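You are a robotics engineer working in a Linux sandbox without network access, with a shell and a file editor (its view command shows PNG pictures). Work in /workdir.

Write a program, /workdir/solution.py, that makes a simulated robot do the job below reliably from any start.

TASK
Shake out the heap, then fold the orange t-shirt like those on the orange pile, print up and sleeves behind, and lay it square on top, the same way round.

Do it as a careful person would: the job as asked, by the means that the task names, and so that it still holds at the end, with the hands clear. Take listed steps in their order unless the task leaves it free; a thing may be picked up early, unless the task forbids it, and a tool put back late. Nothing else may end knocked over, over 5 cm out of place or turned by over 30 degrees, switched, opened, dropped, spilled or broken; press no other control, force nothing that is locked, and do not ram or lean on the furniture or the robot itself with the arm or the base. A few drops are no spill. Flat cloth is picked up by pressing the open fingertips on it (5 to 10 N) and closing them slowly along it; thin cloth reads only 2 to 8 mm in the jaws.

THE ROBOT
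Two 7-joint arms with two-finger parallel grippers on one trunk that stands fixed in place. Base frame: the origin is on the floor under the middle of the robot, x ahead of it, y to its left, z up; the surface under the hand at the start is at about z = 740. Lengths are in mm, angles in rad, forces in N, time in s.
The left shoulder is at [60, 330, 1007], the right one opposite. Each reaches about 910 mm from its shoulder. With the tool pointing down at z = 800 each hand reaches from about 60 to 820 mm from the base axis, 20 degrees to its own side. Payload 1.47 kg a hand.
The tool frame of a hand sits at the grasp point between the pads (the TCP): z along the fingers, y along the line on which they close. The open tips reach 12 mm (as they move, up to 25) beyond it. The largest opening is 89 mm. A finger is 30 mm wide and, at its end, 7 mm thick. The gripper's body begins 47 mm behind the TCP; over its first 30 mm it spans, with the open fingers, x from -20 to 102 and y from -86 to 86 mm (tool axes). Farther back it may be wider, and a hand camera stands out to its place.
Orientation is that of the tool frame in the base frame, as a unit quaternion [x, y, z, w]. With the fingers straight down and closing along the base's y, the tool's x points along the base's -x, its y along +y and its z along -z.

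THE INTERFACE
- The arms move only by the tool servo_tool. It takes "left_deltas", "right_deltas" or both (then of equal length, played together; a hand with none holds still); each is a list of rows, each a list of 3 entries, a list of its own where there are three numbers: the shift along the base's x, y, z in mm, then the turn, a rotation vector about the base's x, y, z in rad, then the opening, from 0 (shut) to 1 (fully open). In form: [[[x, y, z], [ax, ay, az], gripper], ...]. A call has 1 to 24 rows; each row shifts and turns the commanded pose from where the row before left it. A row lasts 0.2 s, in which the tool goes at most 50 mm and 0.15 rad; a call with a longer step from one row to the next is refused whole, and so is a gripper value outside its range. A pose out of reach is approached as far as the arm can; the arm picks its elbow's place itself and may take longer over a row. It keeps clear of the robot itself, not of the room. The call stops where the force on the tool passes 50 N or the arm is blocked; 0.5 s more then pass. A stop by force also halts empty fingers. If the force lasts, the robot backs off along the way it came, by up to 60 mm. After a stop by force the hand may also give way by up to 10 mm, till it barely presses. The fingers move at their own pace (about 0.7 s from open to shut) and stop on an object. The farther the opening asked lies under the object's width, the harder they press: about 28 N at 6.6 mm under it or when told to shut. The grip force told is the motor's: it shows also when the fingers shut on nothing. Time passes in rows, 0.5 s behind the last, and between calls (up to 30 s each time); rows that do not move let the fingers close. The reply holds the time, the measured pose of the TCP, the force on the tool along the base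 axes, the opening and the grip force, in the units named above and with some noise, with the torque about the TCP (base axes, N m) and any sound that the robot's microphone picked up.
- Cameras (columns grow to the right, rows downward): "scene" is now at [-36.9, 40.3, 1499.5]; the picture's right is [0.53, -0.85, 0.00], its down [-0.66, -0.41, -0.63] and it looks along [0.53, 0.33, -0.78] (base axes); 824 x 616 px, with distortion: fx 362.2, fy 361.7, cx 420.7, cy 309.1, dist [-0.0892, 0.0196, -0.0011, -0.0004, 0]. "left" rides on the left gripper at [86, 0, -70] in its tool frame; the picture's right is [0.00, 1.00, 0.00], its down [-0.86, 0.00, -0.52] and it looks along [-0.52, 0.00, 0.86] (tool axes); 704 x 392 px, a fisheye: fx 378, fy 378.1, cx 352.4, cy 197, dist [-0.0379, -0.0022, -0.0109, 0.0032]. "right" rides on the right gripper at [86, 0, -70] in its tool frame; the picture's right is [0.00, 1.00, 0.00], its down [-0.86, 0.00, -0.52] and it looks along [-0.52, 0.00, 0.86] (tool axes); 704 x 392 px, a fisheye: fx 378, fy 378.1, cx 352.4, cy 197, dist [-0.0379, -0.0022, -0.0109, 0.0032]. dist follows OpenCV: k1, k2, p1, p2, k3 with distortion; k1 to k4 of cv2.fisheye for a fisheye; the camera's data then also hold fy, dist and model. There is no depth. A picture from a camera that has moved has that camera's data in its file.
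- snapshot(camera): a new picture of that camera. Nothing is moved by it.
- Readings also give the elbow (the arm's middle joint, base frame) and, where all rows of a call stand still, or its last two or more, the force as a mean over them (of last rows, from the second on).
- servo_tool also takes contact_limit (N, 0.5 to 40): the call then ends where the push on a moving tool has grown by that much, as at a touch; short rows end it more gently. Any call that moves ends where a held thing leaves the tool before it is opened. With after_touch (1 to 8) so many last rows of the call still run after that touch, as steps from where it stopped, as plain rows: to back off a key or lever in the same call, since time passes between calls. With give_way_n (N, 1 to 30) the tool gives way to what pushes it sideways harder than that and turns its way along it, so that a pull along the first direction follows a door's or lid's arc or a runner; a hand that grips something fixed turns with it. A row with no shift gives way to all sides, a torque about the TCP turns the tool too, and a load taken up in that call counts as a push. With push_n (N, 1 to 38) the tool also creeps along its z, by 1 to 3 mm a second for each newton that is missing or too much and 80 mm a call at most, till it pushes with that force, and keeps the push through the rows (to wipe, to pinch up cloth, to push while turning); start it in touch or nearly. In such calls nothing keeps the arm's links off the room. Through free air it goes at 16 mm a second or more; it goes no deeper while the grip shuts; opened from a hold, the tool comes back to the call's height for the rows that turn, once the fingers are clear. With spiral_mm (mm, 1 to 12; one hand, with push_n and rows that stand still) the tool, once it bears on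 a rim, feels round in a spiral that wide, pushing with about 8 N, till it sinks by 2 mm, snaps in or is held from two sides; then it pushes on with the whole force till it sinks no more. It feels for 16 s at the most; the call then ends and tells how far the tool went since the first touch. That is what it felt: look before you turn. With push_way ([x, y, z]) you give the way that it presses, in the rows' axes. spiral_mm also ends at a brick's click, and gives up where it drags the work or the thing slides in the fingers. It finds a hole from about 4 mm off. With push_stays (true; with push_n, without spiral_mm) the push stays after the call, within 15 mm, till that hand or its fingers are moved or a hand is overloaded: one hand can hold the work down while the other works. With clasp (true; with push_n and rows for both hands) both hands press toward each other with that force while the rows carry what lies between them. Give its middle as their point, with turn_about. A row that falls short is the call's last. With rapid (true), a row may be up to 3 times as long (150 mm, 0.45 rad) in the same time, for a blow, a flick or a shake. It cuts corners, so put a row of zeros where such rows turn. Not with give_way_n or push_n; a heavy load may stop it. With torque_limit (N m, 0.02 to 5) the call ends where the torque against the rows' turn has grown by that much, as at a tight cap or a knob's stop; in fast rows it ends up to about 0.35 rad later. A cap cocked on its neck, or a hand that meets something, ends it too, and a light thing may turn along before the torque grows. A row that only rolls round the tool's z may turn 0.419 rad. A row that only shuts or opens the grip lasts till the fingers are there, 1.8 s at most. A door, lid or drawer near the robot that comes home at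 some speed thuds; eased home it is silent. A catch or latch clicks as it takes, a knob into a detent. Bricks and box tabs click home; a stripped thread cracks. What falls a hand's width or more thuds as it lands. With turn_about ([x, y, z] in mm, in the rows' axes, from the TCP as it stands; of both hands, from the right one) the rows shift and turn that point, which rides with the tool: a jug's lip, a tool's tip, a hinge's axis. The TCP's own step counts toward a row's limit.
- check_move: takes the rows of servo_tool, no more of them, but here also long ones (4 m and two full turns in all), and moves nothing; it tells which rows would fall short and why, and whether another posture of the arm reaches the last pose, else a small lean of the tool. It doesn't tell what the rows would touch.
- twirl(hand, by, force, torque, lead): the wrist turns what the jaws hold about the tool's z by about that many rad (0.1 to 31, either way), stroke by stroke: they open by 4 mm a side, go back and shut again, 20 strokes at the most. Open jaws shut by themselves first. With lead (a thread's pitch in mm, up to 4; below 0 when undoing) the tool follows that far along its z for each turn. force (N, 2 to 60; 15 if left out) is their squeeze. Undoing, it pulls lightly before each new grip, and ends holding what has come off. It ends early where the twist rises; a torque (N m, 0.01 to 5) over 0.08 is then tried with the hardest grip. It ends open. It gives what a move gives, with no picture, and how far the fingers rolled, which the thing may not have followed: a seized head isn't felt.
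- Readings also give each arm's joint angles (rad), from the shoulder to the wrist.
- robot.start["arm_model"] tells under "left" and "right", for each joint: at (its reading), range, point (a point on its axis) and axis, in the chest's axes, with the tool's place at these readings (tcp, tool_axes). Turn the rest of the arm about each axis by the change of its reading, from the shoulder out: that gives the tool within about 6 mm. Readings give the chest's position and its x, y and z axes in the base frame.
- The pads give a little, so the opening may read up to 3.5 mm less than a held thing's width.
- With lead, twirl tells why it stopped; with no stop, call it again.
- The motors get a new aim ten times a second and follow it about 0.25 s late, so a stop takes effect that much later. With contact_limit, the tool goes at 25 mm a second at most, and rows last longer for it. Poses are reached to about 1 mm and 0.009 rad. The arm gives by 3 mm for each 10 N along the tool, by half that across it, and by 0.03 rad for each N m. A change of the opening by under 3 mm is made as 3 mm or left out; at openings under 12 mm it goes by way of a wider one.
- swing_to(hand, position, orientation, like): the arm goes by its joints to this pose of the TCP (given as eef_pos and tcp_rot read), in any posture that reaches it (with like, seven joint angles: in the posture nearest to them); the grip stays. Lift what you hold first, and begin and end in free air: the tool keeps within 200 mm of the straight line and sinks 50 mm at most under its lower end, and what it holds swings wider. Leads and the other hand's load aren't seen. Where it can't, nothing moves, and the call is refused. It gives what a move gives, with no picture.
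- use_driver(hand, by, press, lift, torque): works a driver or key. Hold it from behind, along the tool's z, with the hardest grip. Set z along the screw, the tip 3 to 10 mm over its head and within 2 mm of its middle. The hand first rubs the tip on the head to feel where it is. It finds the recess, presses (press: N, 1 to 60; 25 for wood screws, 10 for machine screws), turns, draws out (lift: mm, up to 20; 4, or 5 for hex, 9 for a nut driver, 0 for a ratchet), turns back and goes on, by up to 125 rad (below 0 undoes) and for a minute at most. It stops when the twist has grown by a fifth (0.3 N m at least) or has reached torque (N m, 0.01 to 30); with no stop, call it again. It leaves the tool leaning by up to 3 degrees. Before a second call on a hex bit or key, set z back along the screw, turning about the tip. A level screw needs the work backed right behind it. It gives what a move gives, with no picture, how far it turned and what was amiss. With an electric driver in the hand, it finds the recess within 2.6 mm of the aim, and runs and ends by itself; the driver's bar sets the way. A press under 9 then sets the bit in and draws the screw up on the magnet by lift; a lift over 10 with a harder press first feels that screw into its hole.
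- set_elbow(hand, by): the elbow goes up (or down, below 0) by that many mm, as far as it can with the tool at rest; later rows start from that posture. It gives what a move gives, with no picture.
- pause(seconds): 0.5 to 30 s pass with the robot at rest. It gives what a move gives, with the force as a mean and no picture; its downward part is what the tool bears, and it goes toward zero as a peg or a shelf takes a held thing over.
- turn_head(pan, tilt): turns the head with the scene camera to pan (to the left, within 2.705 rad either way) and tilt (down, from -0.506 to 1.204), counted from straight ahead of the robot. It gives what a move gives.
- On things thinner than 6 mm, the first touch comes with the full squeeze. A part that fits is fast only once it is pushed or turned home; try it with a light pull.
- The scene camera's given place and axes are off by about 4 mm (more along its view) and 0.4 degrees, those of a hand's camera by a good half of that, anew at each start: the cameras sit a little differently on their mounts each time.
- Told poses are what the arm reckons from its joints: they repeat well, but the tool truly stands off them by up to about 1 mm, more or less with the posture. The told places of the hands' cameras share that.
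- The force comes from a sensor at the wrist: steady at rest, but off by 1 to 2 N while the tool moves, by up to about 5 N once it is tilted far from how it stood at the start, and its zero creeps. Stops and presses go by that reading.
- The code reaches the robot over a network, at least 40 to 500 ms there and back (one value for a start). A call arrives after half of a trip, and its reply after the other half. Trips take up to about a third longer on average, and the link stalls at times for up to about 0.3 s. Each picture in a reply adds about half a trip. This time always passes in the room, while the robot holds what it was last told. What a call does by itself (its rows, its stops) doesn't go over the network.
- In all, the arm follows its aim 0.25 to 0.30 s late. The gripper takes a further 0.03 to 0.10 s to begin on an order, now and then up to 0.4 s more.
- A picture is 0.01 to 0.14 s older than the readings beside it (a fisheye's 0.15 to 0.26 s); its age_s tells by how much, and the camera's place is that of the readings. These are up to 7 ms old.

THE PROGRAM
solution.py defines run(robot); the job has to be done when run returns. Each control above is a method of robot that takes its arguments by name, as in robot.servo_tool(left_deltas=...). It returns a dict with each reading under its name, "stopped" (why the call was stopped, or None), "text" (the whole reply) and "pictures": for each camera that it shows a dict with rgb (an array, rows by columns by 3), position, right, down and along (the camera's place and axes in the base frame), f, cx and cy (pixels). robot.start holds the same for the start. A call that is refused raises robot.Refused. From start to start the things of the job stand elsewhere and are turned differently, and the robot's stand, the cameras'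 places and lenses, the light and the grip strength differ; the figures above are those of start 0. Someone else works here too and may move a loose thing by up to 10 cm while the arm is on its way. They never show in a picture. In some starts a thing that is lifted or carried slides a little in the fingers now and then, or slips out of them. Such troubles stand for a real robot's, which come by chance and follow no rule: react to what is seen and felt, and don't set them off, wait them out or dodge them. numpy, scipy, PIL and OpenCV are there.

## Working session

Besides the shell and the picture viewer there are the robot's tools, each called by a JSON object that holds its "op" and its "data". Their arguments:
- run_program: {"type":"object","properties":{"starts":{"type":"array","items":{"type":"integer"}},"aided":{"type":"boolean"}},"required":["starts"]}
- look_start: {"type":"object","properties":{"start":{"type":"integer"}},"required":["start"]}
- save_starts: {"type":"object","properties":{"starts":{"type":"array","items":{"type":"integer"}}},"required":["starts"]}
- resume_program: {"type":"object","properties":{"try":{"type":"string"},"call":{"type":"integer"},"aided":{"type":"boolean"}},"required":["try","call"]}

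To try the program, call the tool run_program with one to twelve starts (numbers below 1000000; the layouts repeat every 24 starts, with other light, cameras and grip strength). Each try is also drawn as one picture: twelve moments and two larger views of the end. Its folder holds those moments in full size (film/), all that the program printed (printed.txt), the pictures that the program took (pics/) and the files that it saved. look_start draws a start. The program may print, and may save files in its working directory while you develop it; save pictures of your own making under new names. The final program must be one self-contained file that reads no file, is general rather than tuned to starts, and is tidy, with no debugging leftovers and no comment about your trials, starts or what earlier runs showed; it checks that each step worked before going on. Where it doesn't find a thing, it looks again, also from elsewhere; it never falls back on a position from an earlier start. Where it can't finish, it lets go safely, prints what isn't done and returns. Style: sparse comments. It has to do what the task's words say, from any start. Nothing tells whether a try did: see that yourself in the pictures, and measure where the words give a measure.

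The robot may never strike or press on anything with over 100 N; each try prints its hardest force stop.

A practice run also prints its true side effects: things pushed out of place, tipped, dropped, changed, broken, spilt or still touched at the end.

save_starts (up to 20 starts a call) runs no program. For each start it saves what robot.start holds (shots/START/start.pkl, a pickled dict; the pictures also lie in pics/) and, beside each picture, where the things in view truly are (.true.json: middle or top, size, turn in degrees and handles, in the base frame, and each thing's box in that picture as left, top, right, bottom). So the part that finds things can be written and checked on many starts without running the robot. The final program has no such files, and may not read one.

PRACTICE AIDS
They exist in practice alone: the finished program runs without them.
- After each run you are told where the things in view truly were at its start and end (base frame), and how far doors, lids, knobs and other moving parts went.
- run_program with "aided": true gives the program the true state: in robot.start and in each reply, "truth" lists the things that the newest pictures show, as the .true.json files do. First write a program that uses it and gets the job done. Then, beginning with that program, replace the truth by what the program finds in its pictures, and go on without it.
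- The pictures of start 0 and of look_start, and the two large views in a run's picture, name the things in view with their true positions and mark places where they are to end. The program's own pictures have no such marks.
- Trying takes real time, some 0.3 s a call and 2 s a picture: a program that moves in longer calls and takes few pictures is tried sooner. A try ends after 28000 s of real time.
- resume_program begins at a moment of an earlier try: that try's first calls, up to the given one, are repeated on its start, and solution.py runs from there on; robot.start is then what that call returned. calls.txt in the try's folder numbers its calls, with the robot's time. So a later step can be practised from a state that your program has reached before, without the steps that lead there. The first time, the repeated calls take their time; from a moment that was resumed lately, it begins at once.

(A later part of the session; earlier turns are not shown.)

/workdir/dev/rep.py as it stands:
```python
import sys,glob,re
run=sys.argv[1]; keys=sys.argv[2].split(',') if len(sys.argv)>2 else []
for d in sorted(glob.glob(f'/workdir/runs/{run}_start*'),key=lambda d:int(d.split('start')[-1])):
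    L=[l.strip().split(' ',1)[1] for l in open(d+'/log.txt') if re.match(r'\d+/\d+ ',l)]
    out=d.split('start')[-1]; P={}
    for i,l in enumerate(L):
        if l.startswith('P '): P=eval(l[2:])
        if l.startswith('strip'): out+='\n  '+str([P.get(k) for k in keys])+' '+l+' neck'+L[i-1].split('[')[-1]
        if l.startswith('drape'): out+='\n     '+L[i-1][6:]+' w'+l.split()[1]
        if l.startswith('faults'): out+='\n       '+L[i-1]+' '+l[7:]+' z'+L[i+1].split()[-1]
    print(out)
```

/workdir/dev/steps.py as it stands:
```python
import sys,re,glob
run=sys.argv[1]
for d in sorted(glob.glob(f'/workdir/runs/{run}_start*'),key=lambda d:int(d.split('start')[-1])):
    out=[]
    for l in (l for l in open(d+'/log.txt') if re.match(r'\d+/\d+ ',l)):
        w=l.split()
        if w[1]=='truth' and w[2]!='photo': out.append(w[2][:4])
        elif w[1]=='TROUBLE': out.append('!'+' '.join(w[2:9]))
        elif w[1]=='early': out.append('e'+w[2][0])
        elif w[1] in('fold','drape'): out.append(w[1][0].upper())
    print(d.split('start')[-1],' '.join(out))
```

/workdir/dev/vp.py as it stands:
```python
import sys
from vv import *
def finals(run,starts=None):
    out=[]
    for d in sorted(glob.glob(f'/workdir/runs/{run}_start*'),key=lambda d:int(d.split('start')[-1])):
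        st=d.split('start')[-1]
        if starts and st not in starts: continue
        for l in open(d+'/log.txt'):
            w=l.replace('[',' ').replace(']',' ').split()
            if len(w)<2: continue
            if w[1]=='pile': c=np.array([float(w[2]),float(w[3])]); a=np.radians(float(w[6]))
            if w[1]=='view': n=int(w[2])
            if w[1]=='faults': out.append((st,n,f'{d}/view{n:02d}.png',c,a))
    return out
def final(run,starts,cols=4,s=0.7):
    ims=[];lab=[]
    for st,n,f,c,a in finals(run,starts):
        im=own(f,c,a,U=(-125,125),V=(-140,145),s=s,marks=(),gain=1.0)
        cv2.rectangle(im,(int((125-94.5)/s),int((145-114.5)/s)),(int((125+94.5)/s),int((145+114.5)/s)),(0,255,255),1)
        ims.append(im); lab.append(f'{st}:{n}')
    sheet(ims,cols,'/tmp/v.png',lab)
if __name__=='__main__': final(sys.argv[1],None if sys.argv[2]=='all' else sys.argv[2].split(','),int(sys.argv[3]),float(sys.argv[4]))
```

{"op": "run_program", "data": {"starts": [193,194,195,196,197,199,200,201,203,205,259,213], "aided": true}}

```text
start 193: the program ran to its end; ended at 219 s after 122 calls; force stops 0; side effects: none; picture: runs/022_start193/film.png
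truly, at the start (base frame, mm): orange t-shirt middle [419.0, 384.0, 772.0], its own corners (two of the hem, then the upper outer ends) [[422.0, 322.0, 742.0], [421.0, 371.0, 741.0], [515.0, 416.0, 741.0], [348.0, 337.0, 741.0]], the middle of its top edge [440.0, 473.0, 744.0], 20% lying open; folded orange t-shirt middle [356.0, 15.0, 771.0], turned -94.0 degrees; folded orange t-shirt middle [366.0, 14.0, 750.0], turned -97.0 degrees; card tray middle [615.0, -45.0, 762.0], turned -90.0 degrees; microphone leaflet middle [823.0, 570.0, 873.0], turned -90.0 degrees
truly, at the end (base frame, mm): orange t-shirt middle [355.0, 22.0, 793.0], its own corners (two of the hem, then the upper outer ends) [[416.0, 40.0, 787.0], [413.0, 7.0, 789.0], [416.0, 45.0, 792.0], [409.0, -29.0, 798.0]], the middle of its top edge [474.0, 2.0, 773.0], 30% lying open; folded orange t-shirt middle [356.0, 15.0, 771.0], turned -94.0 degrees; folded orange t-shirt middle [366.0, 14.0, 750.0], turned -97.0 degrees
truly, parts that move: blue box inner wall turns from 90 (shut) to 0 (open) degrees: -0 at the start, -0 to -0 on the way, -0 at the end

start 194: the program ran to its end; ended at 247 s after 126 calls; force stops 0; side effects: none; picture: runs/022_start194/film.png
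truly, at the start (base frame, mm): orange t-shirt middle [469.0, 434.0, 772.0], its own corners (two of the hem, then the upper outer ends) [[472.0, 372.0, 742.0], [472.0, 421.0, 741.0], [565.0, 466.0, 741.0], [398.0, 386.0, 741.0]], the middle of its top edge [490.0, 522.0, 744.0], 20% lying open; folded orange t-shirt middle [387.0, 42.0, 771.0], turned -88.0 degrees; folded orange t-shirt middle [398.0, 47.0, 750.0], turned -90.0 degrees; card tray middle [660.0, 10.0, 762.0], turned -88.0 degrees; earplug case middle [430.0, -245.0, 749.0], turned -2.0 degrees
truly, at the end (base frame, mm): orange t-shirt middle [379.0, 36.0, 793.0], its own corners (two of the hem, then the upper outer ends) [[448.0, 48.0, 789.0], [460.0, -7.0, 788.0], [407.0, 73.0, 791.0], [430.0, 15.0, 792.0]], the middle of its top edge [492.0, 35.0, 783.0], 29% lying open; folded orange t-shirt middle [387.0, 42.0, 771.0], turned -87.0 degrees; folded orange t-shirt middle [398.0, 47.0, 750.0], turned -90.0 degrees
truly, parts that move: blue box inner wall turns from 90 (shut) to 0 (open) degrees: -0 at the start, -0 to -0 on the way, -0 at the end; blue box wall top turns from 90 (shut) to 0 (open) degrees: -0 at the start, -0 to -0 on the way, -0 at the end

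start 195: the program ran to its end; ended at 268 s after 122 calls; force stops 0; side effects: none; picture: runs/022_start195/film.png
truly, at the start (base frame, mm): orange t-shirt middle [569.0, 334.0, 772.0], its own corners (two of the hem, then the upper outer ends) [[572.0, 272.0, 742.0], [571.0, 321.0, 741.0], [665.0, 366.0, 741.0], [498.0, 287.0, 741.0]], the middle of its top edge [590.0, 423.0, 744.0], 20% lying open; folded orange t-shirt middle [512.0, -80.0, 771.0], turned -88.0 degrees; folded orange t-shirt middle [522.0, -76.0, 750.0], turned -91.0 degrees
truly, at the end (base frame, mm): orange t-shirt middle [518.0, -74.0, 792.0], its own corners (two of the hem, then the upper outer ends) [[584.0, -38.0, 791.0], [592.0, -96.0, 787.0], [569.0, -43.0, 790.0], [567.0, -119.0, 796.0]], the middle of its top edge [631.0, -93.0, 770.0], 29% lying open; folded orange t-shirt middle [512.0, -80.0, 771.0], turned -88.0 degrees; folded orange t-shirt middle [522.0, -76.0, 750.0], turned -91.0 degrees; card tray middle [765.0, -95.0, 762.0], turned -90.0 degrees
truly, parts that move: blue box inner wall turns from 90 (shut) to 0 (open) degrees: -0 at the start, -0 to -0 on the way, -0 at the end; blue box wall top turns from 90 (shut) to 0 (open) degrees: -0 at the start, -0 to -0 on the way, -0 at the end

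start 196: the program ran to its end; ended at 227 s after 105 calls; force stops 0; side effects: none; picture: runs/022_start196/film.png
truly, at the start (base frame, mm): orange t-shirt middle [419.0, 434.0, 772.0], its own corners (two of the hem, then the upper outer ends) [[422.0, 372.0, 742.0], [422.0, 421.0, 741.0], [515.0, 466.0, 741.0], [348.0, 386.0, 741.0]], the middle of its top edge [440.0, 522.0, 744.0], 20% lying open; folded orange t-shirt middle [326.0, 1.0, 771.0], turned -89.0 degrees; folded orange t-shirt middle [336.0, 4.0, 750.0], turned -92.0 degrees; card tray middle [600.0, 26.0, 762.0], turned -90.0 degrees; earplug case middle [380.0, -245.0, 749.0], turned -2.0 degrees
truly, at the end (base frame, mm): orange t-shirt middle [495.0, 411.0, 746.0], its own corners (two of the hem, then the upper outer ends) [[438.0, 477.0, 756.0], [614.0, 642.0, 752.0], [281.0, 517.0, 747.0], [613.0, 167.0, 746.0]], the middle of its top edge [378.0, 275.0, 742.0], 71% lying open; microphone leaflet middle [824.0, 620.0, 873.0], turned -90.0 degrees; preamp leaflet middle [824.0, 180.0, 873.0], turned -90.0 degrees; card tray middle [600.0, 26.0, 762.0], turned -90.0 degrees; folded orange t-shirt middle [336.0, 4.0, 750.0], turned -92.0 degrees; folded orange t-shirt middle [326.0, 1.0, 771.0], turned -89.0 degrees
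truly, parts that move: blue box inner wall turns from 90 (shut) to 0 (open) degrees: -0 at the start, -0 to -0 on the way, -0 at the end; blue box wall top turns from 90 (shut) to 0 (open) degrees: -0 at the start, -0 to -0 on the way, -0 at the end

start 197: the program ran to its end; ended at 214 s after 122 calls; force stops 0; side effects: none; picture: runs/022_start197/film.png
truly, at the start (base frame, mm): orange t-shirt middle [569.0, 334.0, 772.0], its own corners (two of the hem, then the upper outer ends) [[572.0, 272.0, 742.0], [571.0, 321.0, 741.0], [665.0, 366.0, 741.0], [498.0, 287.0, 741.0]], the middle of its top edge [590.0, 423.0, 744.0], 20% lying open; folded orange t-shirt middle [504.0, -46.0, 771.0], turned -87.0 degrees; folded orange t-shirt middle [515.0, -41.0, 750.0], turned -90.0 degrees
truly, at the end (base frame, mm): orange t-shirt middle [507.0, -37.0, 792.0], its own corners (two of the hem, then the upper outer ends) [[578.0, -22.0, 789.0], [588.0, -56.0, 791.0], [550.0, -11.0, 790.0], [551.0, -90.0, 796.0]], the middle of its top edge [622.0, -48.0, 777.0], 29% lying open; folded orange t-shirt middle [504.0, -46.0, 771.0], turned -87.0 degrees; folded orange t-shirt middle [515.0, -41.0, 750.0], turned -90.0 degrees
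truly, parts that move: blue box inner wall turns from 90 (shut) to 0 (open) degrees: -0 at the start, -0 to -0 on the way, -0 at the end

start 199: the program ran to its end; ended at 242 s after 122 calls; force stops 0; side effects: none; picture: runs/022_start199/film.png
truly, at the start (base frame, mm): orange t-shirt middle [469.0, 434.0, 772.0], its own corners (two of the hem, then the upper outer ends) [[472.0, 372.0, 742.0], [472.0, 421.0, 741.0], [565.0, 466.0, 741.0], [398.0, 386.0, 741.0]], the middle of its top edge [490.0, 522.0, 744.0], 20% lying open; folded orange t-shirt middle [404.0, 36.0, 771.0], turned -96.0 degrees; folded orange t-shirt middle [413.0, 33.0, 750.0], turned -98.0 degrees; card tray middle [665.0, 5.0, 762.0], turned -90.0 degrees; earplug case middle [430.0, -245.0, 749.0], turned -2.0 degrees
truly, at the end (base frame, mm): orange t-shirt middle [405.0, 38.0, 791.0], its own corners (two of the hem, then the upper outer ends) [[465.0, 82.0, 790.0], [457.0, -10.0, 789.0], [455.0, 80.0, 791.0], [458.0, -9.0, 797.0]], the middle of its top edge [525.0, 19.0, 764.0], 31% lying open; folded orange t-shirt middle [404.0, 36.0, 771.0], turned -96.0 degrees; folded orange t-shirt middle [413.0, 33.0, 750.0], turned -98.0 degrees
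truly, parts that move: blue box inner wall turns from 90 (shut) to 0 (open) degrees: -0 at the start, -0 to -0 on the way, -0 at the end; blue box wall top turns from 90 (shut) to 0 (open) degrees: -0 at the start, -0 to -0 on the way, -0 at the end

start 200: the program ran to its end; ended at 274 s after 126 calls; force stops 0; side effects: none; picture: runs/022_start200/film.png
truly, at the start (base frame, mm): orange t-shirt middle [469.0, 334.0, 772.0], its own corners (two of the hem, then the upper outer ends) [[472.0, 272.0, 742.0], [471.0, 321.0, 741.0], [565.0, 366.0, 741.0], [398.0, 287.0, 741.0]], the middle of its top edge [490.0, 423.0, 744.0], 20% lying open; folded orange t-shirt middle [391.0, -80.0, 771.0], turned -95.0 degrees; folded orange t-shirt middle [401.0, -81.0, 750.0], turned -98.0 degrees
truly, at the end (base frame, mm): orange t-shirt middle [384.0, -84.0, 794.0], its own corners (two of the hem, then the upper outer ends) [[461.0, -72.0, 792.0], [465.0, -107.0, 792.0], [434.0, -58.0, 791.0], [427.0, -128.0, 798.0]], the middle of its top edge [485.0, -95.0, 783.0], 26% lying open; folded orange t-shirt middle [391.0, -80.0, 771.0], turned -95.0 degrees; folded orange t-shirt middle [401.0, -81.0, 750.0], turned -98.0 degrees
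truly, parts that move: blue box inner wall turns from 90 (shut) to 0 (open) degrees: -0 at the start, -0 to -0 on the way, -0 at the end; blue box wall top turns from 90 (shut) to 0 (open) degrees: -0 at the start, -0 to -0 on the way, -0 at the end

start 201: the program ran to its end; ended at 222 s after 122 calls; force stops 0; side effects: none; picture: runs/022_start201/film.png
truly, at the start (base frame, mm): orange t-shirt middle [419.0, 384.0, 772.0], its own corners (two of the hem, then the upper outer ends) [[422.0, 322.0, 742.0], [422.0, 371.0, 741.0], [515.0, 416.0, 741.0], [348.0, 336.0, 741.0]], the middle of its top edge [440.0, 472.0, 744.0], 20% lying open; folded orange t-shirt middle [335.0, -22.0, 771.0], turned -88.0 degrees; folded orange t-shirt middle [345.0, -17.0, 750.0], turned -91.0 degrees; card tray middle [605.0, -39.0, 762.0], turned -88.0 degrees; preamp leaflet middle [824.0, 130.0, 873.0], turned -90.0 degrees
truly, at the end (base frame, mm): orange t-shirt middle [329.0, -12.0, 793.0], its own corners (two of the hem, then the upper outer ends) [[396.0, 7.0, 789.0], [405.0, -24.0, 788.0], [382.0, 26.0, 791.0], [372.0, -64.0, 795.0]], the middle of its top edge [443.0, -25.0, 783.0], 28% lying open; folded orange t-shirt middle [335.0, -22.0, 771.0], turned -88.0 degrees; folded orange t-shirt middle [345.0, -17.0, 750.0], turned -91.0 degrees
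truly, parts that move: blue box inner wall turns from 90 (shut) to 0 (open) degrees: -0 at the start, -0 to -0 on the way, -0 at the end; blue box wall top turns from 90 (shut) to 0 (open) degrees: -0 at the start, -0 to -0 on the way, -0 at the end

start 203: the program ran to its end; ended at 251 s after 126 calls; force stops 0; side effects: none; picture: runs/022_start203/film.png
truly, at the start (base frame, mm): orange t-shirt middle [419.0, 434.0, 772.0], its own corners (two of the hem, then the upper outer ends) [[422.0, 372.0, 742.0], [421.0, 421.0, 741.0], [515.0, 466.0, 741.0], [348.0, 387.0, 741.0]], the middle of its top edge [440.0, 523.0, 744.0], 20% lying open; folded orange t-shirt middle [355.0, 47.0, 771.0], turned -88.0 degrees; folded orange t-shirt middle [365.0, 52.0, 750.0], turned -91.0 degrees; card tray middle [615.0, 5.0, 762.0], turned -90.0 degrees
truly, at the end (base frame, mm): orange t-shirt middle [353.0, 39.0, 792.0], its own corners (two of the hem, then the upper outer ends) [[419.0, 55.0, 790.0], [426.0, 4.0, 790.0], [401.0, 76.0, 790.0], [417.0, 13.0, 795.0]], the middle of its top edge [471.0, 46.0, 782.0], 29% lying open; folded orange t-shirt middle [355.0, 47.0, 771.0], turned -88.0 degrees; folded orange t-shirt middle [365.0, 52.0, 750.0], turned -91.0 degrees
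truly, parts that move: blue box inner wall turns from 90 (shut) to 0 (open) degrees: -0 at the start, -0 to -0 on the way, -0 at the end; blue box wall top turns from 90 (shut) to 0 (open) degrees: -0 at the start, -0 to -0 on the way, -0 at the end

start 205: the program ran to its end; ended at 244 s after 126 calls; force stops 0; side effects: none; picture: runs/022_start205/film.png
truly, at the start (base frame, mm): orange t-shirt middle [469.0, 334.0, 772.0], its own corners (two of the hem, then the upper outer ends) [[472.0, 272.0, 742.0], [471.0, 321.0, 741.0], [565.0, 366.0, 741.0], [398.0, 287.0, 741.0]], the middle of its top edge [490.0, 423.0, 744.0], 20% lying open; folded orange t-shirt middle [392.0, -78.0, 771.0], turned -84.0 degrees; folded orange t-shirt middle [404.0, -69.0, 750.0], turned -86.0 degrees; card tray middle [665.0, -95.0, 762.0], turned -90.0 degrees
truly, at the end (base frame, mm): orange t-shirt middle [389.0, -67.0, 793.0], its own corners (two of the hem, then the upper outer ends) [[450.0, -34.0, 790.0], [455.0, -64.0, 789.0], [453.0, -24.0, 791.0], [437.0, -106.0, 797.0]], the middle of its top edge [506.0, -63.0, 780.0], 28% lying open; folded orange t-shirt middle [392.0, -78.0, 771.0], turned -84.0 degrees; folded orange t-shirt middle [404.0, -69.0, 750.0], turned -86.0 degrees
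truly, parts that move: blue box inner wall turns from 90 (shut) to 0 (open) degrees: -0 at the start, -0 to -0 on the way, -0 at the end; blue box wall top turns from 90 (shut) to 0 (open) degrees: -0 at the start, -0 to -0 on the way, -0 at the end

start 259: the program ran to its end; ended at 165 s after 78 calls; force stops 0; side effects: none; picture: runs/022_start259/film.png
truly, at the start (base frame, mm): orange t-shirt middle [469.0, 434.0, 772.0], its own corners (two of the hem, then the upper outer ends) [[472.0, 372.0, 742.0], [471.0, 421.0, 741.0], [565.0, 466.0, 741.0], [398.0, 387.0, 741.0]], the middle of its top edge [490.0, 523.0, 744.0], 20% lying open; folded orange t-shirt middle [396.0, 114.0, 771.0], turned -95.0 degrees; folded orange t-shirt middle [406.0, 111.0, 750.0], turned -98.0 degrees; card tray middle [665.0, 5.0, 762.0], turned -90.0 degrees; earplug case middle [430.0, -245.0, 749.0], turned -2.0 degrees
truly, at the end (base frame, mm): orange t-shirt middle [476.0, 470.0, 744.0], its own corners (two of the hem, then the upper outer ends) [[713.0, 575.0, 752.0], [672.0, 288.0, 748.0], [346.0, 264.0, 744.0], [413.0, 727.0, 751.0]], the middle of its top edge [286.0, 501.0, 742.0], 94% lying open; folded orange t-shirt middle [396.0, 114.0, 771.0], turned -95.0 degrees; folded orange t-shirt middle [406.0, 111.0, 750.0], turned -98.0 degrees
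truly, parts that move: blue box inner wall turns from 90 (shut) to 0 (open) degrees: -0 at the start, -0 to -0 on the way, -0 at the end; blue box wall top turns from 90 (shut) to 0 (open) degrees: -0 at the start, -0 to -0 on the way, -0 at the end

start 213: the program ran to its end; ended at 248 s after 122 calls; force stops 0; side effects: none; picture: runs/022_start213/film.png
truly, at the start (base frame, mm): orange t-shirt middle [569.0, 334.0, 772.0], its own corners (two of the hem, then the upper outer ends) [[572.0, 272.0, 742.0], [572.0, 321.0, 741.0], [665.0, 366.0, 741.0], [498.0, 286.0, 741.0]], the middle of its top edge [590.0, 422.0, 744.0], 20% lying open; folded orange t-shirt middle [486.0, -35.0, 771.0], turned -93.0 degrees; folded orange t-shirt middle [496.0, -35.0, 750.0], turned -96.0 degrees; card tray middle [759.0, -93.0, 762.0], turned -92.0 degrees
truly, at the end (base frame, mm): orange t-shirt middle [488.0, -40.0, 793.0], its own corners (two of the hem, then the upper outer ends) [[546.0, -34.0, 791.0], [552.0, -71.0, 788.0], [527.0, -21.0, 794.0], [554.0, -75.0, 795.0]], the middle of its top edge [603.0, -53.0, 772.0], 29% lying open; folded orange t-shirt middle [486.0, -35.0, 771.0], turned -93.0 degrees; folded orange t-shirt middle [496.0, -35.0, 750.0], turned -96.0 degrees
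truly, parts that move: blue box inner wall turns from 90 (shut) to 0 (open) degrees: -0 at the start, -0 to -0 on the way, -0 at the end
```

```bash
cd /workdir/dev; python3 rep.py 022 end,hem; python3 steps.py 022; python3 vp.py 022 all 6 0.9
```

```text
193
  [9, 88] strip 69.5 [10.5 -5.89] neck-4.76  6.73]
     [[6.8 13.2 4] [7.6 11.3 3.6]] w140
       view 11 [-93.1 102 -109 127] 1.89 32.6 0.984 0.024 z813
       view 12 [-94.5 100 -109 125] 1.06 33.7 0.982 0.0232 z809
194
  [4, 92] strip 71.5 [4.25 -3.42] neck-6.14  8.06]
     [[6.8 9.5 4.9]] w141
       view 11 [-98.8 89.3 -112 113] -5.63 17 0.921 0.0337 z819
       view 12 [-98.4 90.8 -114 113] -5.43 17.6 0.936 0.0312 z814
195
  [12, 88] strip 76.7 [8.4 -0.949] neck-13.07  13.3 ]
     [[8.1 14.2 3.9] [6.1 12.8 4.3]] w136
       view 11 [-92.1 97 -103 128] 3.68 37.2 0.928 0.0265 z816
       view 12 [-92.8 96.9 -103 127] 1.77 39 0.95 0.0238 z810
196
  [9, 92] strip 74 [1.88 19.4] neck-6.25  0.29]
197
  [4, 88] strip 72.5 [-3.56 2.78] neck-6.7   9.95]
     [[6.4 14.4 4.6] [6.8 13.6 4.7]] w131
       view 11 [-93.7 101 -102 123] 12.5 30.1 0.959 0.0288 z820
       view 12 [-95.3 99.8 -102 124] 11.8 33.2 0.973 0.0223 z813
199
  [12, 92] strip 75.6 [8.72 -3.21] neck-13.13  12.35]
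     [[7.3 15.5 4.1] [5.5 15.7 3.89]] w136
       view 11 [-98 96.4 -107 133] -4.51 43.1 0.958 0.0283 z815
       view 12 [-97.9 95 -108 130] -3.67 43.6 0.962 0.0271 z808
200
  [9, 88] strip 73.2 [1.81 -2.52] neck-11.69  15.54]
     [[4.4 28.1 3.8]] w132
       view 11 [-94.1 86.8 -109 106] -3.86 10.7 0.909 0.0493 z823
       view 12 [-95.2 87.6 -109 106] -5.59 11.3 0.892 0.0322 z816
201
  [4, 92] strip 65 [6.8 -7.34] neck-10.52  10.33]
     [[7.5 12.1 4.5] [6.1 15.9 4.3]] w129
       view 11 [-87.3 95.7 -110 119] 6.36 22.7 0.919 0.0433 z826
       view 12 [-89 94.4 -112 119] 4.57 23.5 0.917 0.0252 z812
203
  [12, 88] strip 77.9 [4.58 -0.41] neck-4.55 12.1 ]
     [[6.7 13.3 4] [5.5 17.8 3.82]] w141
       view 11 [-103 89.1 -108 123] -6.54 24.6 0.932 0.0318 z813
       view 12 [-103 90.3 -107 123] -6.18 25.3 0.939 0.0258 z809
205
  [9, 92] strip 75.4 [-3.57 3.54] neck-5.75  8.54]
     [[6.4 11.8 4.4]] w131
       view 11 [-82.1 93.7 -106 121] 5.51 23.7 0.946 0.0239 z817
       view 12 [-86.2 95.6 -106 121] 4.14 25.4 0.968 0.0235 z811
213
  [12, 92] strip 83.5 [13.9 2.84] neck-6.92 13.53]
     [[6.4 18.2 4.1] [6.4 13.5 4.6]] w137
       view 11 [-96.8 86 -102 128] -3.84 31.7 0.927 0.0316 z820
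       view 12 [-97.6 89.1 -104 128] -4.12 33.2 0.91 0.0257 z814
259
193 shak hung diag shou F F F F D end pres
194 shak hung diag shou F F F F D end pres
195 shak hung diag shou F F F F D end pres
196 shak hung diag shou F F F F !the sides are not folded straight lost hung
197 shak hung diag shou F F F F D end pres
199 shak hung diag shou F F F F D end pres
200 shak hung diag shou F F F F D end pres
201 shak hung diag shou F F F F D end pres
203 shak hung diag shou F F F F D end pres
205 shak hung diag shou F F F F D end pres
213 shak hung diag shou F F F F D end pres
259 shak hung diag !the cloth is out of reach lost !the cloth is out of reach lost hung diag
```

```bash
cd /workdir/dev; wc -l *.py; cat head.py motion.py
```

```text
   101 alt.py
    15 cen.py
    56 devhooks.py
    37 fake.py
    20 fk.py
    19 hang.py
    32 head.py
   527 job.py
   284 job_old1.py
   402 job_old2.py
   424 job_old3.py
   510 job_old4.py
   508 job_old5.py
    62 lib0.py
   112 lib1.py
    22 ln.py
    34 main1.py
   194 motion.py
   169 motion_old2.py
   177 motion_old3.py
    18 neck.py
    13 pin.py
    11 rep.py
    11 steps.py
    19 t_fin.py
    21 t_hem.py
     9 t_pile.py
    14 t_sv.py
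     8 vary.py
    20 vd.py
    15 vd2.py
    22 vf.py
    21 vg.py
   210 vision.py
    42 viz.py
    22 vp.py
     7 vr.py
    13 vs.py
    20 vsh.py
    18 vside.py
    20 vstrip.py
    30 vt.py
    21 vv.py
    10 wd.py
  4320 total
import cv2
import numpy as np
from scipy import ndimage, optimize
from scipy.spatial.transform import Rotation

TABLE = 740.0


def unit(v):
    return np.asarray(v, float) / (np.linalg.norm(v) + 1e-9)


def polar(a):
    return np.array([np.cos(a), np.sin(a)])


def angle(v):
    return float(np.arctan2(v[1], v[0]))


def left_of(v):
    return np.array([-v[1], v[0]])


def wrap(a, period=2 * np.pi):
    return (a + period / 2) % period - period / 2


def at(xy, height):
    return np.array([xy[0], xy[1], TABLE + height])


HANDS = ('left', 'right')
SHOULDER = {'left': np.array([60.0, 330.0, 1007.0]), 'right': np.array([60.0, -330.0, 1007.0])}
REACH = 630.0
PINCH = 0.45

# A pose is [x, y, z, heading of the tool's x, lean toward x, lean toward y, opening].


class Trouble(Exception):
    """A step did not work; the hands have to let go and look again."""


class Missing(Trouble):
    """The shirt is not on the free part of the bench."""


def rotation(pose):
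    return Rotation.from_rotvec([pose[5], -pose[4], 0]) * Rotation.from_euler('xz', [np.pi, pose[3]])


def stretch(hand, position, lean):
    """Distance from the shoulder to the wrist."""
    tilt = np.linalg.norm(lean)
    axis = np.append(unit(lean) * np.sin(tilt), -np.cos(tilt))
    to_wrist = position - 247 * axis - SHOULDER[hand]
    along = to_wrist @ axis
    return np.hypot(along, np.linalg.norm(to_wrist - along * axis) - 76)


def outward(hand, position):
    return angle(np.asarray(position)[:2] - SHOULDER[hand][:2])


def needed_lean(hand, position, way=None, most=1.2, base=(0, 0)):
    way = polar(outward(hand, position) if way is None else way)
    leans = base + way * np.arange(0, most + 0.01, 0.04)[:, None]
    stretches = np.array([stretch(hand, position, lean) for lean in leans])
    easy = stretches < REACH - 15
    return leans[np.argmax(easy) if easy.any() else np.argmin(stretches)]


def depth(pose):
    """How far the open hand's lowest point lies under the TCP."""
    half = 7 + 44.5 * pose[6]
    points = [[x, s * y, z] for s in (-1, 1) for x, y, z in (
        (-15, half, 24), (15, half, 24), (-20, half + 40, -47), (20, half + 40, -47), (102, 25, -47))]
    return -rotation(pose).apply(points)[:, 2].min()


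def make_pose(hand, position, heading, opening=0.0, lean=None):
    lean = needed_lean(hand, position) if lean is None else lean
    return np.concatenate([position, [heading], lean, [opening]])


def hover(hand, xy, gap, heading, opening=0.0, lean=(0, 0)):
    """The pose that keeps the fingertips at xy, that far over the table, leaning on as the reach demands."""
    lean = needed_lean(hand, at(xy, gap + 24), most=0.85 if gap < 150 else 1.2, base=lean)
    pose = np.concatenate([at(xy, 0), [heading], lean, [opening]])
    pose[:2] -= 15 * rotation(pose).apply([0, 0, 1])[:2]
    pose[2] += gap + depth(pose)
    return pose


def touching(hand, xy, heading, opening=PINCH, camera_down=0.0):
    """Both fingertips on the table round xy, leaning only as the reach demands; None if it is too far."""
    camera_up = np.cos(heading - outward(hand, xy)) >= 0 and not camera_down
    way = polar(heading) * (1 if camera_up else -1)
    tilt = np.linalg.norm(needed_lean(hand, at(xy, 24), angle(way), 0.8 if camera_up else 0.56))
    tilt = max(tilt, camera_down)
    back = 24 * np.sin(tilt) - 15 * np.cos(tilt) * min(1, tilt / 0.15)
    pose = np.concatenate([at(xy - back * way, 0), [heading], tilt * way, [opening]])
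    pose[2] += depth(pose)
    return pose if stretch(hand, pose[:3], pose[4:6]) < REACH else None


def elbow_room(hand, pose):
    """Distance from the wrist to the other arm's shoulder."""
    other = SHOULDER[hand] * [1, -1, 1]
    return np.linalg.norm(pose[:3] - rotation(pose).apply([0, 0, 247]) - other)


def pinch_pose(hand, xy, across, opening=PINCH):
    """A touching pose that closes as nearly along `across` as the reach allows."""
    out = outward(hand, xy)
    poses = [touching(hand, xy, out + share * wrap(across + np.pi / 2 - out, np.pi), opening)
             for share in np.linspace(1, 0, 7)]
    poses = [pose for pose in poses if pose is not None]
    if not poses:
        raise Trouble('the cloth is out of reach')
    return max(poses, key=lambda pose: min(elbow_room(hand, pose), 225))


def changed(pose, shift=(0, 0, 0), opening=None):
    pose = pose.copy()
    pose[:3] += shift
    if opening is not None:
        pose[6] = opening
    return pose


class Arms:
    def __init__(self, robot):
        self.robot = robot
        self.pose = {hand: np.append(np.zeros(6), min(1, robot.start[hand + '_gripper_width'] / 88)) for hand in HANDS}
        self.read(robot.start)

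    def read(self, reply):
        self.reply = reply
        for (hand, pose), sense in zip(self.pose.items(), (1, -1)):
            turn = Rotation.from_quat(reply[hand + '_tcp_rot'])
            axis = turn.apply([0, 0, 1])
            pose[:3] = reply[hand + '_eef_pos']
            pose[4:6] = unit(axis[:2]) * np.arccos(np.clip(-axis[2], -1, 1))
            upright = Rotation.from_rotvec([-pose[5], pose[4], 0]) * turn
            rough = outward(hand, pose) + sense * reply[hand + '_joint angles'][6]
            pose[3] = rough + wrap(angle(upright.apply([1, 0, 0])) - rough)

    def force(self, hand):
        return np.array(self.reply[hand + '_wrist_force'])

    def holds(self, hand):
        return self.reply[hand + '_gripper_width'] > 1.0

    def go(self, paths, step=48.0, **options):
        """Move the hands in step with each other through their lists of poses."""
        paths = {hand: np.vstack([self.pose[hand], path]) for hand, path in paths.items()}
        turn = 0.42 if options.get('rapid') else 0.14
        rows = {hand: [] for hand in paths}
        for leg in np.stack(list(paths.values()), 1)[1:] - np.stack(list(paths.values()), 1)[:-1]:
            need = np.maximum(np.linalg.norm(leg[:, :3], axis=1) / step,
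                              (np.abs(leg[:, 3]) + np.linalg.norm(leg[:, 4:6], axis=1)) / turn)
            count = max(1, int(np.ceil(need.max())))
            for hand, change in zip(paths, leg):
                rows[hand] += [change / count] * count
        poses = {hand: paths[hand][0] + np.cumsum([np.zeros(7)] + rows[hand], axis=0) for hand in paths}
        for first in range(0, len(next(iter(rows.values()))), 24):
            deltas = {}
            for hand in paths:
                part = poses[hand][first:first + 25]
                deltas[hand + '_deltas'] = [
                    [(b - a)[:3].tolist(), (rotation(b) * rotation(a).inv()).as_rotvec().tolist(),
                     float(np.clip(round(b[6], 3), 0, 1))] for a, b in zip(part, part[1:])]
                self.pose[hand][6] = np.clip(part[-1][6], 0, 1)
            self.read(self.robot.servo_tool(**deltas, **options))
            if self.reply['stopped'] and 'contact_limit' in options:
                break
            if self.reply['stopped']:
                raise Trouble(self.reply['stopped'])
        return max(np.linalg.norm(self.pose[hand][:3] - path[-1, :3]) for hand, path in paths.items())

    def reach(self, paths, within, **options):
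        """Like go, but a hand that falls short of its last pose tries again."""
        for _ in range(3):
            short = self.go(paths, **options)
            if short < within:
                return
            note('short', short, self.reply['text'][:300])
            paths = {hand: np.atleast_2d(path)[-1] for hand, path in paths.items()}
        raise Trouble('a hand cannot get to its place')

    def untwist(self, hand):
        """Bring an elbow that has wandered round back over its arm."""
        joints, pose = self.reply[hand + '_joint angles'], self.pose[hand]
        if abs(joints[2]) > 1.2:
            posture = [outward(hand, pose), -0.3, 0, 2.0, 0, 1.3, joints[6]]
            try:
                self.read(self.robot.swing_to(hand=hand, position=pose[:3].tolist(),
                                              orientation=rotation(pose).as_quat().tolist(), like=posture))
            except self.robot.Refused:
                self.read(self.robot.set_elbow(hand=hand, by=150))
            note('swing', hand, joints, self.reply[hand + '_joint angles'])

    def pinch(self, poses, slides, thickness=4.0, force=7.0, least=1.4):
        """Press on the cloth and close along it, while each hand slides a little. Returns the hands left empty."""
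        self.reach({hand: changed(pose, (0, 0, thickness + 65)) for hand, pose in poses.items()}, 8, step=90, rapid=True)
        if self.go({hand: changed(pose, (0, 0, thickness + 1)) for hand, pose in poses.items()}, contact_limit=9) > 20:
            raise Trouble('a hand cannot get down to the cloth')
        note('contact', [(np.array(self.reply[h + '_wrist_force']), np.array(self.reply[h + '_wrist_torque']), self.pose[h][2] - poses[h][2]) for h in poses])
        self.go({hand: [changed(self.pose[hand], np.append((1 - share) * slides[hand], 0), share * pose[6])
                        for share in (1, 1, 0.8, 0.6, 0.36, 0, 0)] for hand, pose in poses.items()},
                push_n=force, push_way=[0, 0, -1])
        note('pinch', [(self.reply[h + '_gripper_width'], self.reply[h + '_gripper_force'], self.pose[h][2] - poses[h][2]) for h in poses])
        return [hand for hand in poses if self.reply[hand + '_gripper_width'] < least]

    def tip(self, hand):
        """Where the fingertips are, seen from above."""
        pose = self.pose[hand]
        return pose[:2] + 15 * rotation(pose).apply([0, 0, 1])[:2]

    def release(self, hands, away=(0, 0), opening=0.4):
        self.go({hand: [changed(self.pose[hand], shift, opening) for shift in (
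            (0, 0, 0), (away[0] / 2, away[1] / 2, 12), (away[0], away[1], 80))] for hand in hands}, step=40)
```

```bash
cd /workdir/dev; cat vision.py
```

```text
MM = 1.5
ORIGIN = np.array([60.0, -330.0])
GRID = np.stack(np.meshgrid(np.arange(660), np.arange(860)), -1) * MM + ORIGIN
PALEST_WOOD = 0.045  # overexposed wood reads less red than this


def disc(mm):
    n = 2 * int(round(mm / MM)) + 1
    return cv2.getStructuringElement(cv2.MORPH_ELLIPSE, (n, n))


def morph(mask, op, mm):
    return cv2.morphologyEx(mask.astype(np.uint8), op, disc(mm)) > 0


def sample(image, points):
    px = (np.asarray(points, float) - ORIGIN) / MM
    return ndimage.map_coordinates(image, [px[..., 1], px[..., 0]], order=1, mode='nearest')


def project(picture, points):
    """Pixels of base-frame points in a hand camera's fisheye picture."""
    d = points - picture['position']
    x, y, z = (d @ np.asarray(picture[k]) for k in ('right', 'down', 'along'))
    r = np.hypot(x, y) + 1e-9
    t = np.arctan2(r, z)
    scale = np.minimum(t, 1.3) * np.polyval([*picture['dist'][::-1], 1], np.minimum(t, 1.3) ** 2) / r
    return picture['f'] * x * scale + picture['cx'], picture['fy'] * y * scale + picture['cy']


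def top_view(pictures, height=5.0):
    """The pictures blended into one view from above of the plane at that height."""
    points = np.dstack([GRID, np.full(GRID.shape[:2], TABLE + height)])
    total, weights = 0.0, 0.0
    for picture in pictures:
        u, v = (c.astype(np.float32) for c in project(picture, points))
        rows, cols = picture['rgb'].shape[:2]
        usable = np.zeros((rows, cols), np.uint8)
        usable[4:int(0.58 * rows), 35:-35] = 1
        usable[4:-4, int(0.36 * cols):int(0.64 * cols)] = 1
        weight = cv2.remap(cv2.distanceTransform(usable, cv2.DIST_L2, 3), u, v, cv2.INTER_LINEAR)
        weight = weight[..., None] ** 4
        total = total + weight * cv2.remap(picture['rgb'], u, v, cv2.INTER_CUBIC)
        weights = weights + weight
    return (total / (weights + 1e-6)).astype(np.float32)


def redness(view):
    soft = cv2.GaussianBlur(view, (0, 0), 1.0)
    return (soft[..., 0] - soft[..., 1]) / (soft[..., 0] + soft[..., 1] + 8)


def cloth_mask(view):
    """Orange cloth with its print, and the print's dark ink alone."""
    red = redness(view)
    light = cv2.GaussianBlur(view[..., 0], (0, 0), 1.0)
    lit = light > 0.4 * np.percentile(light[light > 0], 80)
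    wood = max(np.median(red[lit]), PALEST_WOOD)
    orange = np.median(red[lit & (red > wood + 0.7 * (np.percentile(red[lit], 99) - wood))])
    cloth = morph(red > wood + 0.55 * (orange - wood), cv2.MORPH_OPEN, 3)
    dark = (light > 0) & (light < 0.55 * np.median(light[cloth & lit])) & ~cloth
    blue = cv2.GaussianBlur(view[..., 2], (0, 0), 1.5)
    ink = morph(dark & (blue > 0.45 * light), cv2.MORPH_OPEN, 3) & morph(cloth, cv2.MORPH_CLOSE, 45)
    whole = ndimage.binary_fill_holes(morph(cloth | ink, cv2.MORPH_CLOSE, 2))
    return whole, ink | morph(dark & whole, cv2.MORPH_OPEN, 3)


def blobs(mask, least=12000):
    labels, n = ndimage.label(mask)
    sizes = np.bincount(labels.ravel())[1:] * MM ** 2
    return [labels == k + 1 for k in np.argsort(-sizes) if sizes[k] > least]


def outline(mask, step=2.0):
    """The mask's edge, anticlockwise from above, at even steps."""
    contours, _ = cv2.findContours(mask.astype(np.uint8), cv2.RETR_EXTERNAL, cv2.CHAIN_APPROX_NONE)
    line = max(contours, key=len)[:, 0] * MM + ORIGIN
    if cv2.contourArea(line.astype(np.float32), True) < 0:
        line = line[::-1]
    line = ndimage.gaussian_filter1d(line, 1.0, axis=0, mode='wrap')
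    line = np.vstack([line, line[:1]])
    run = np.append(0, np.cumsum(np.linalg.norm(np.diff(line, axis=0), axis=1)))
    even = np.arange(0, run[-1], step)
    return np.stack([np.interp(even, run, line[:, k]) for k in (0, 1)], 1)


def bends(line, reach):
    """How far the outline turns outward at each point, in rad."""
    before, after = line - np.roll(line, reach, 0), np.roll(line, -reach, 0) - line
    return wrap(np.arctan2(after[:, 1], after[:, 0]) - np.arctan2(before[:, 1], before[:, 0]))


def corners(line, reach=6, least=0.5):
    bend = bends(line, reach)
    return np.flatnonzero((bend == ndimage.maximum_filter1d(bend, 2 * reach + 1, mode='wrap')) & (bend > least))


def seams(view):
    """Depth of thin dark lines, as a share of the brightness round them."""
    light = np.log(cv2.GaussianBlur(view[..., 0] + view[..., 1], (0, 0), 1.0) + 5)
    return cv2.morphologyEx(light, cv2.MORPH_BLACKHAT, disc(6))


def find_collars(line):
    """Notches in the outline that are shaped like the neck opening, best first."""
    found, n, tips = [], len(line), corners(line)
    for i in tips:
        for j in tips:
            span = (j - i) % n
            width = np.linalg.norm(line[j] - line[i])
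            if not (70 < width < 122 and 2 * span < 1.35 * width + 10):
                continue
            across = unit(line[j] - line[i])
            frame = np.array([across, left_of(across)])
            middle = (line[i] + line[j]) / 2
            u, v = frame @ (line[np.arange(i, i + span + 1) % n] - middle).T
            arc = 1 - np.abs(2 * u / width) ** 2.6
            dip = (arc @ v) / (arc @ arc)
            error = np.sqrt(np.mean((v - dip * arc) ** 2))
            if not (6 < dip < 28 and error < 3.2):
                continue
            sides = []
            for start, way in ((i, -1), (j, 1)):
                edge = line[(start + way * np.arange(8, 48)) % n]
                first = frame @ unit(edge[16] - edge[0])
                slope = np.arctan2(first[1], way * first[0])
                off = np.abs((edge - edge[0]) @ left_of(first @ frame))
                bad = np.flatnonzero(off > 4 + 0.25 * np.maximum(0, 2 * np.arange(40) - 32))
                straight = 16 + 2 * (bad[0] if len(bad) else 40)
                sides.append((edge[-1], slope, straight if 0.05 < slope < 0.95 else 0))
            found.append(dict(middle=middle, frame=frame, width=width, dip=dip, error=error, sides=sides))
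    return sorted(found, key=lambda c: c['error'] - 0.03 * sum(s[2] for s in c['sides']))


def neckline_depth(view, collar):
    """Strength of the front's deep neck seam below the collar; the back has none there."""
    lines = seams(view)
    t = np.linspace(0.5, np.pi - 0.5, 30)
    return max(np.percentile(sample(lines, collar['middle'] + np.stack(
        [shift + half * np.cos(t), deep * np.sin(t)], 1) @ collar['frame']), 35)
        for half in np.arange(48, 70, 3) for deep in np.arange(52, 82, 2) for shift in (-4, 0, 4))


def run_around(flags, index):
    """First and last index of the run of true flags round the index."""
    labels, _ = ndimage.label(flags)
    where = np.flatnonzero(labels == labels[index])
    return where[0], where[-1]


def bench(view, cloth, shirt):
    """Where the bare bench top shows round the shirt, and the things that stand on it."""
    soft = cv2.GaussianBlur(view, (0, 0), 2.0)
    red, light = redness(soft), soft[..., 1]
    yellow = (soft[..., 1] - soft[..., 2]) / (soft[..., 1] + soft[..., 2] + 8)
    ring = morph(shirt, cv2.MORPH_DILATE, 90) & ~morph(cloth, cv2.MORPH_DILATE, 15) & (light > 0)
    wood_red, wood_yellow, wood_light = (np.median(a[ring]) for a in (red, yellow, light))
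    wood_red = max(wood_red, PALEST_WOOD)
    tinted = red > wood_red + 0.22 * (np.median(red[shirt]) - wood_red)
    bare = (yellow > 0.62 * wood_yellow) & (light > 0.5 * wood_light) & ~tinted
    things = np.zeros_like(bare)
    beside = morph(shirt, cv2.MORPH_DILATE, 16)
    for thing in blobs(morph(tinted & ~morph(shirt, cv2.MORPH_DILATE, 12), cv2.MORPH_OPEN, 6), 3000):
        if not (thing & beside).any() or (thing & cloth).any():
            things |= ndimage.binary_fill_holes(thing)
    return bare, things


def bench_top(bare, shirt):
    """The rectangle of bench round the shirt; patches of glare and shade count as part of it."""
    top = ndimage.binary_fill_holes(morph(bare | shirt, cv2.MORPH_CLOSE, 12))
    row, col = (int(c) for c in ndimage.center_of_mass(shirt))
    near, far = run_around(top[max(0, row - 200):row + 200].mean(0) > 0.55, col)
    right, left = run_around(top[:, near:far + 1].mean(1) > 0.35, row)
    top[:] = False
    top[right:left + 1, near:far + 1] = True
    return top


def signed_distance(mask):
    inside, outside = (cv2.distanceTransform(m.astype(np.uint8), cv2.DIST_L2, 5) for m in (mask, ~mask))
    return (inside - outside) * MM


def find_disc(view, blob):
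    """Middle of the print's disc on a blob of cloth, and how round it shows (1 when it lies flat)."""
    red = redness(view)
    orange = np.median(red[blob])
    palest = np.percentile(red[morph(blob, cv2.MORPH_ERODE, 9)], 8)
    pale = ndimage.binary_fill_holes(blob & (red < (orange + palest) / 2))
    found = blobs(morph(pale, cv2.MORPH_OPEN, 17), 2000)
    if not found or palest > 0.8 * orange:
        return None, 0.0
    spread = np.linalg.eigvalsh(np.cov(GRID[found[0]].T))
    return GRID[found[0]].mean(0), np.sqrt(spread[0] / spread[1])


def pile_like(view, blob):
    """Whether a blob is a neat rectangle with the print on it."""
    _, size, _ = cv2.minAreaRect(outline(blob).astype(np.float32))
    return (150 < min(size) < 270 and max(size) < 310 and blob.sum() * MM ** 2 > 0.82 * size[0] * size[1]
            and find_disc(view, blob)[0] is not None)


def wrinkles(view, plain):
    """Contrast of finger-wide light and shade on the plain cloth."""
    light, weight = np.log(view[..., 0] + 5), plain.astype(np.float32)
    fine, wide = (cv2.GaussianBlur(light * weight, (0, 0), mm / MM) / (cv2.GaussianBlur(weight, (0, 0), mm / MM) + 1e-6)
                  for mm in (3, 9))
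    return np.percentile(np.abs(fine - wide)[plain], 97)
```

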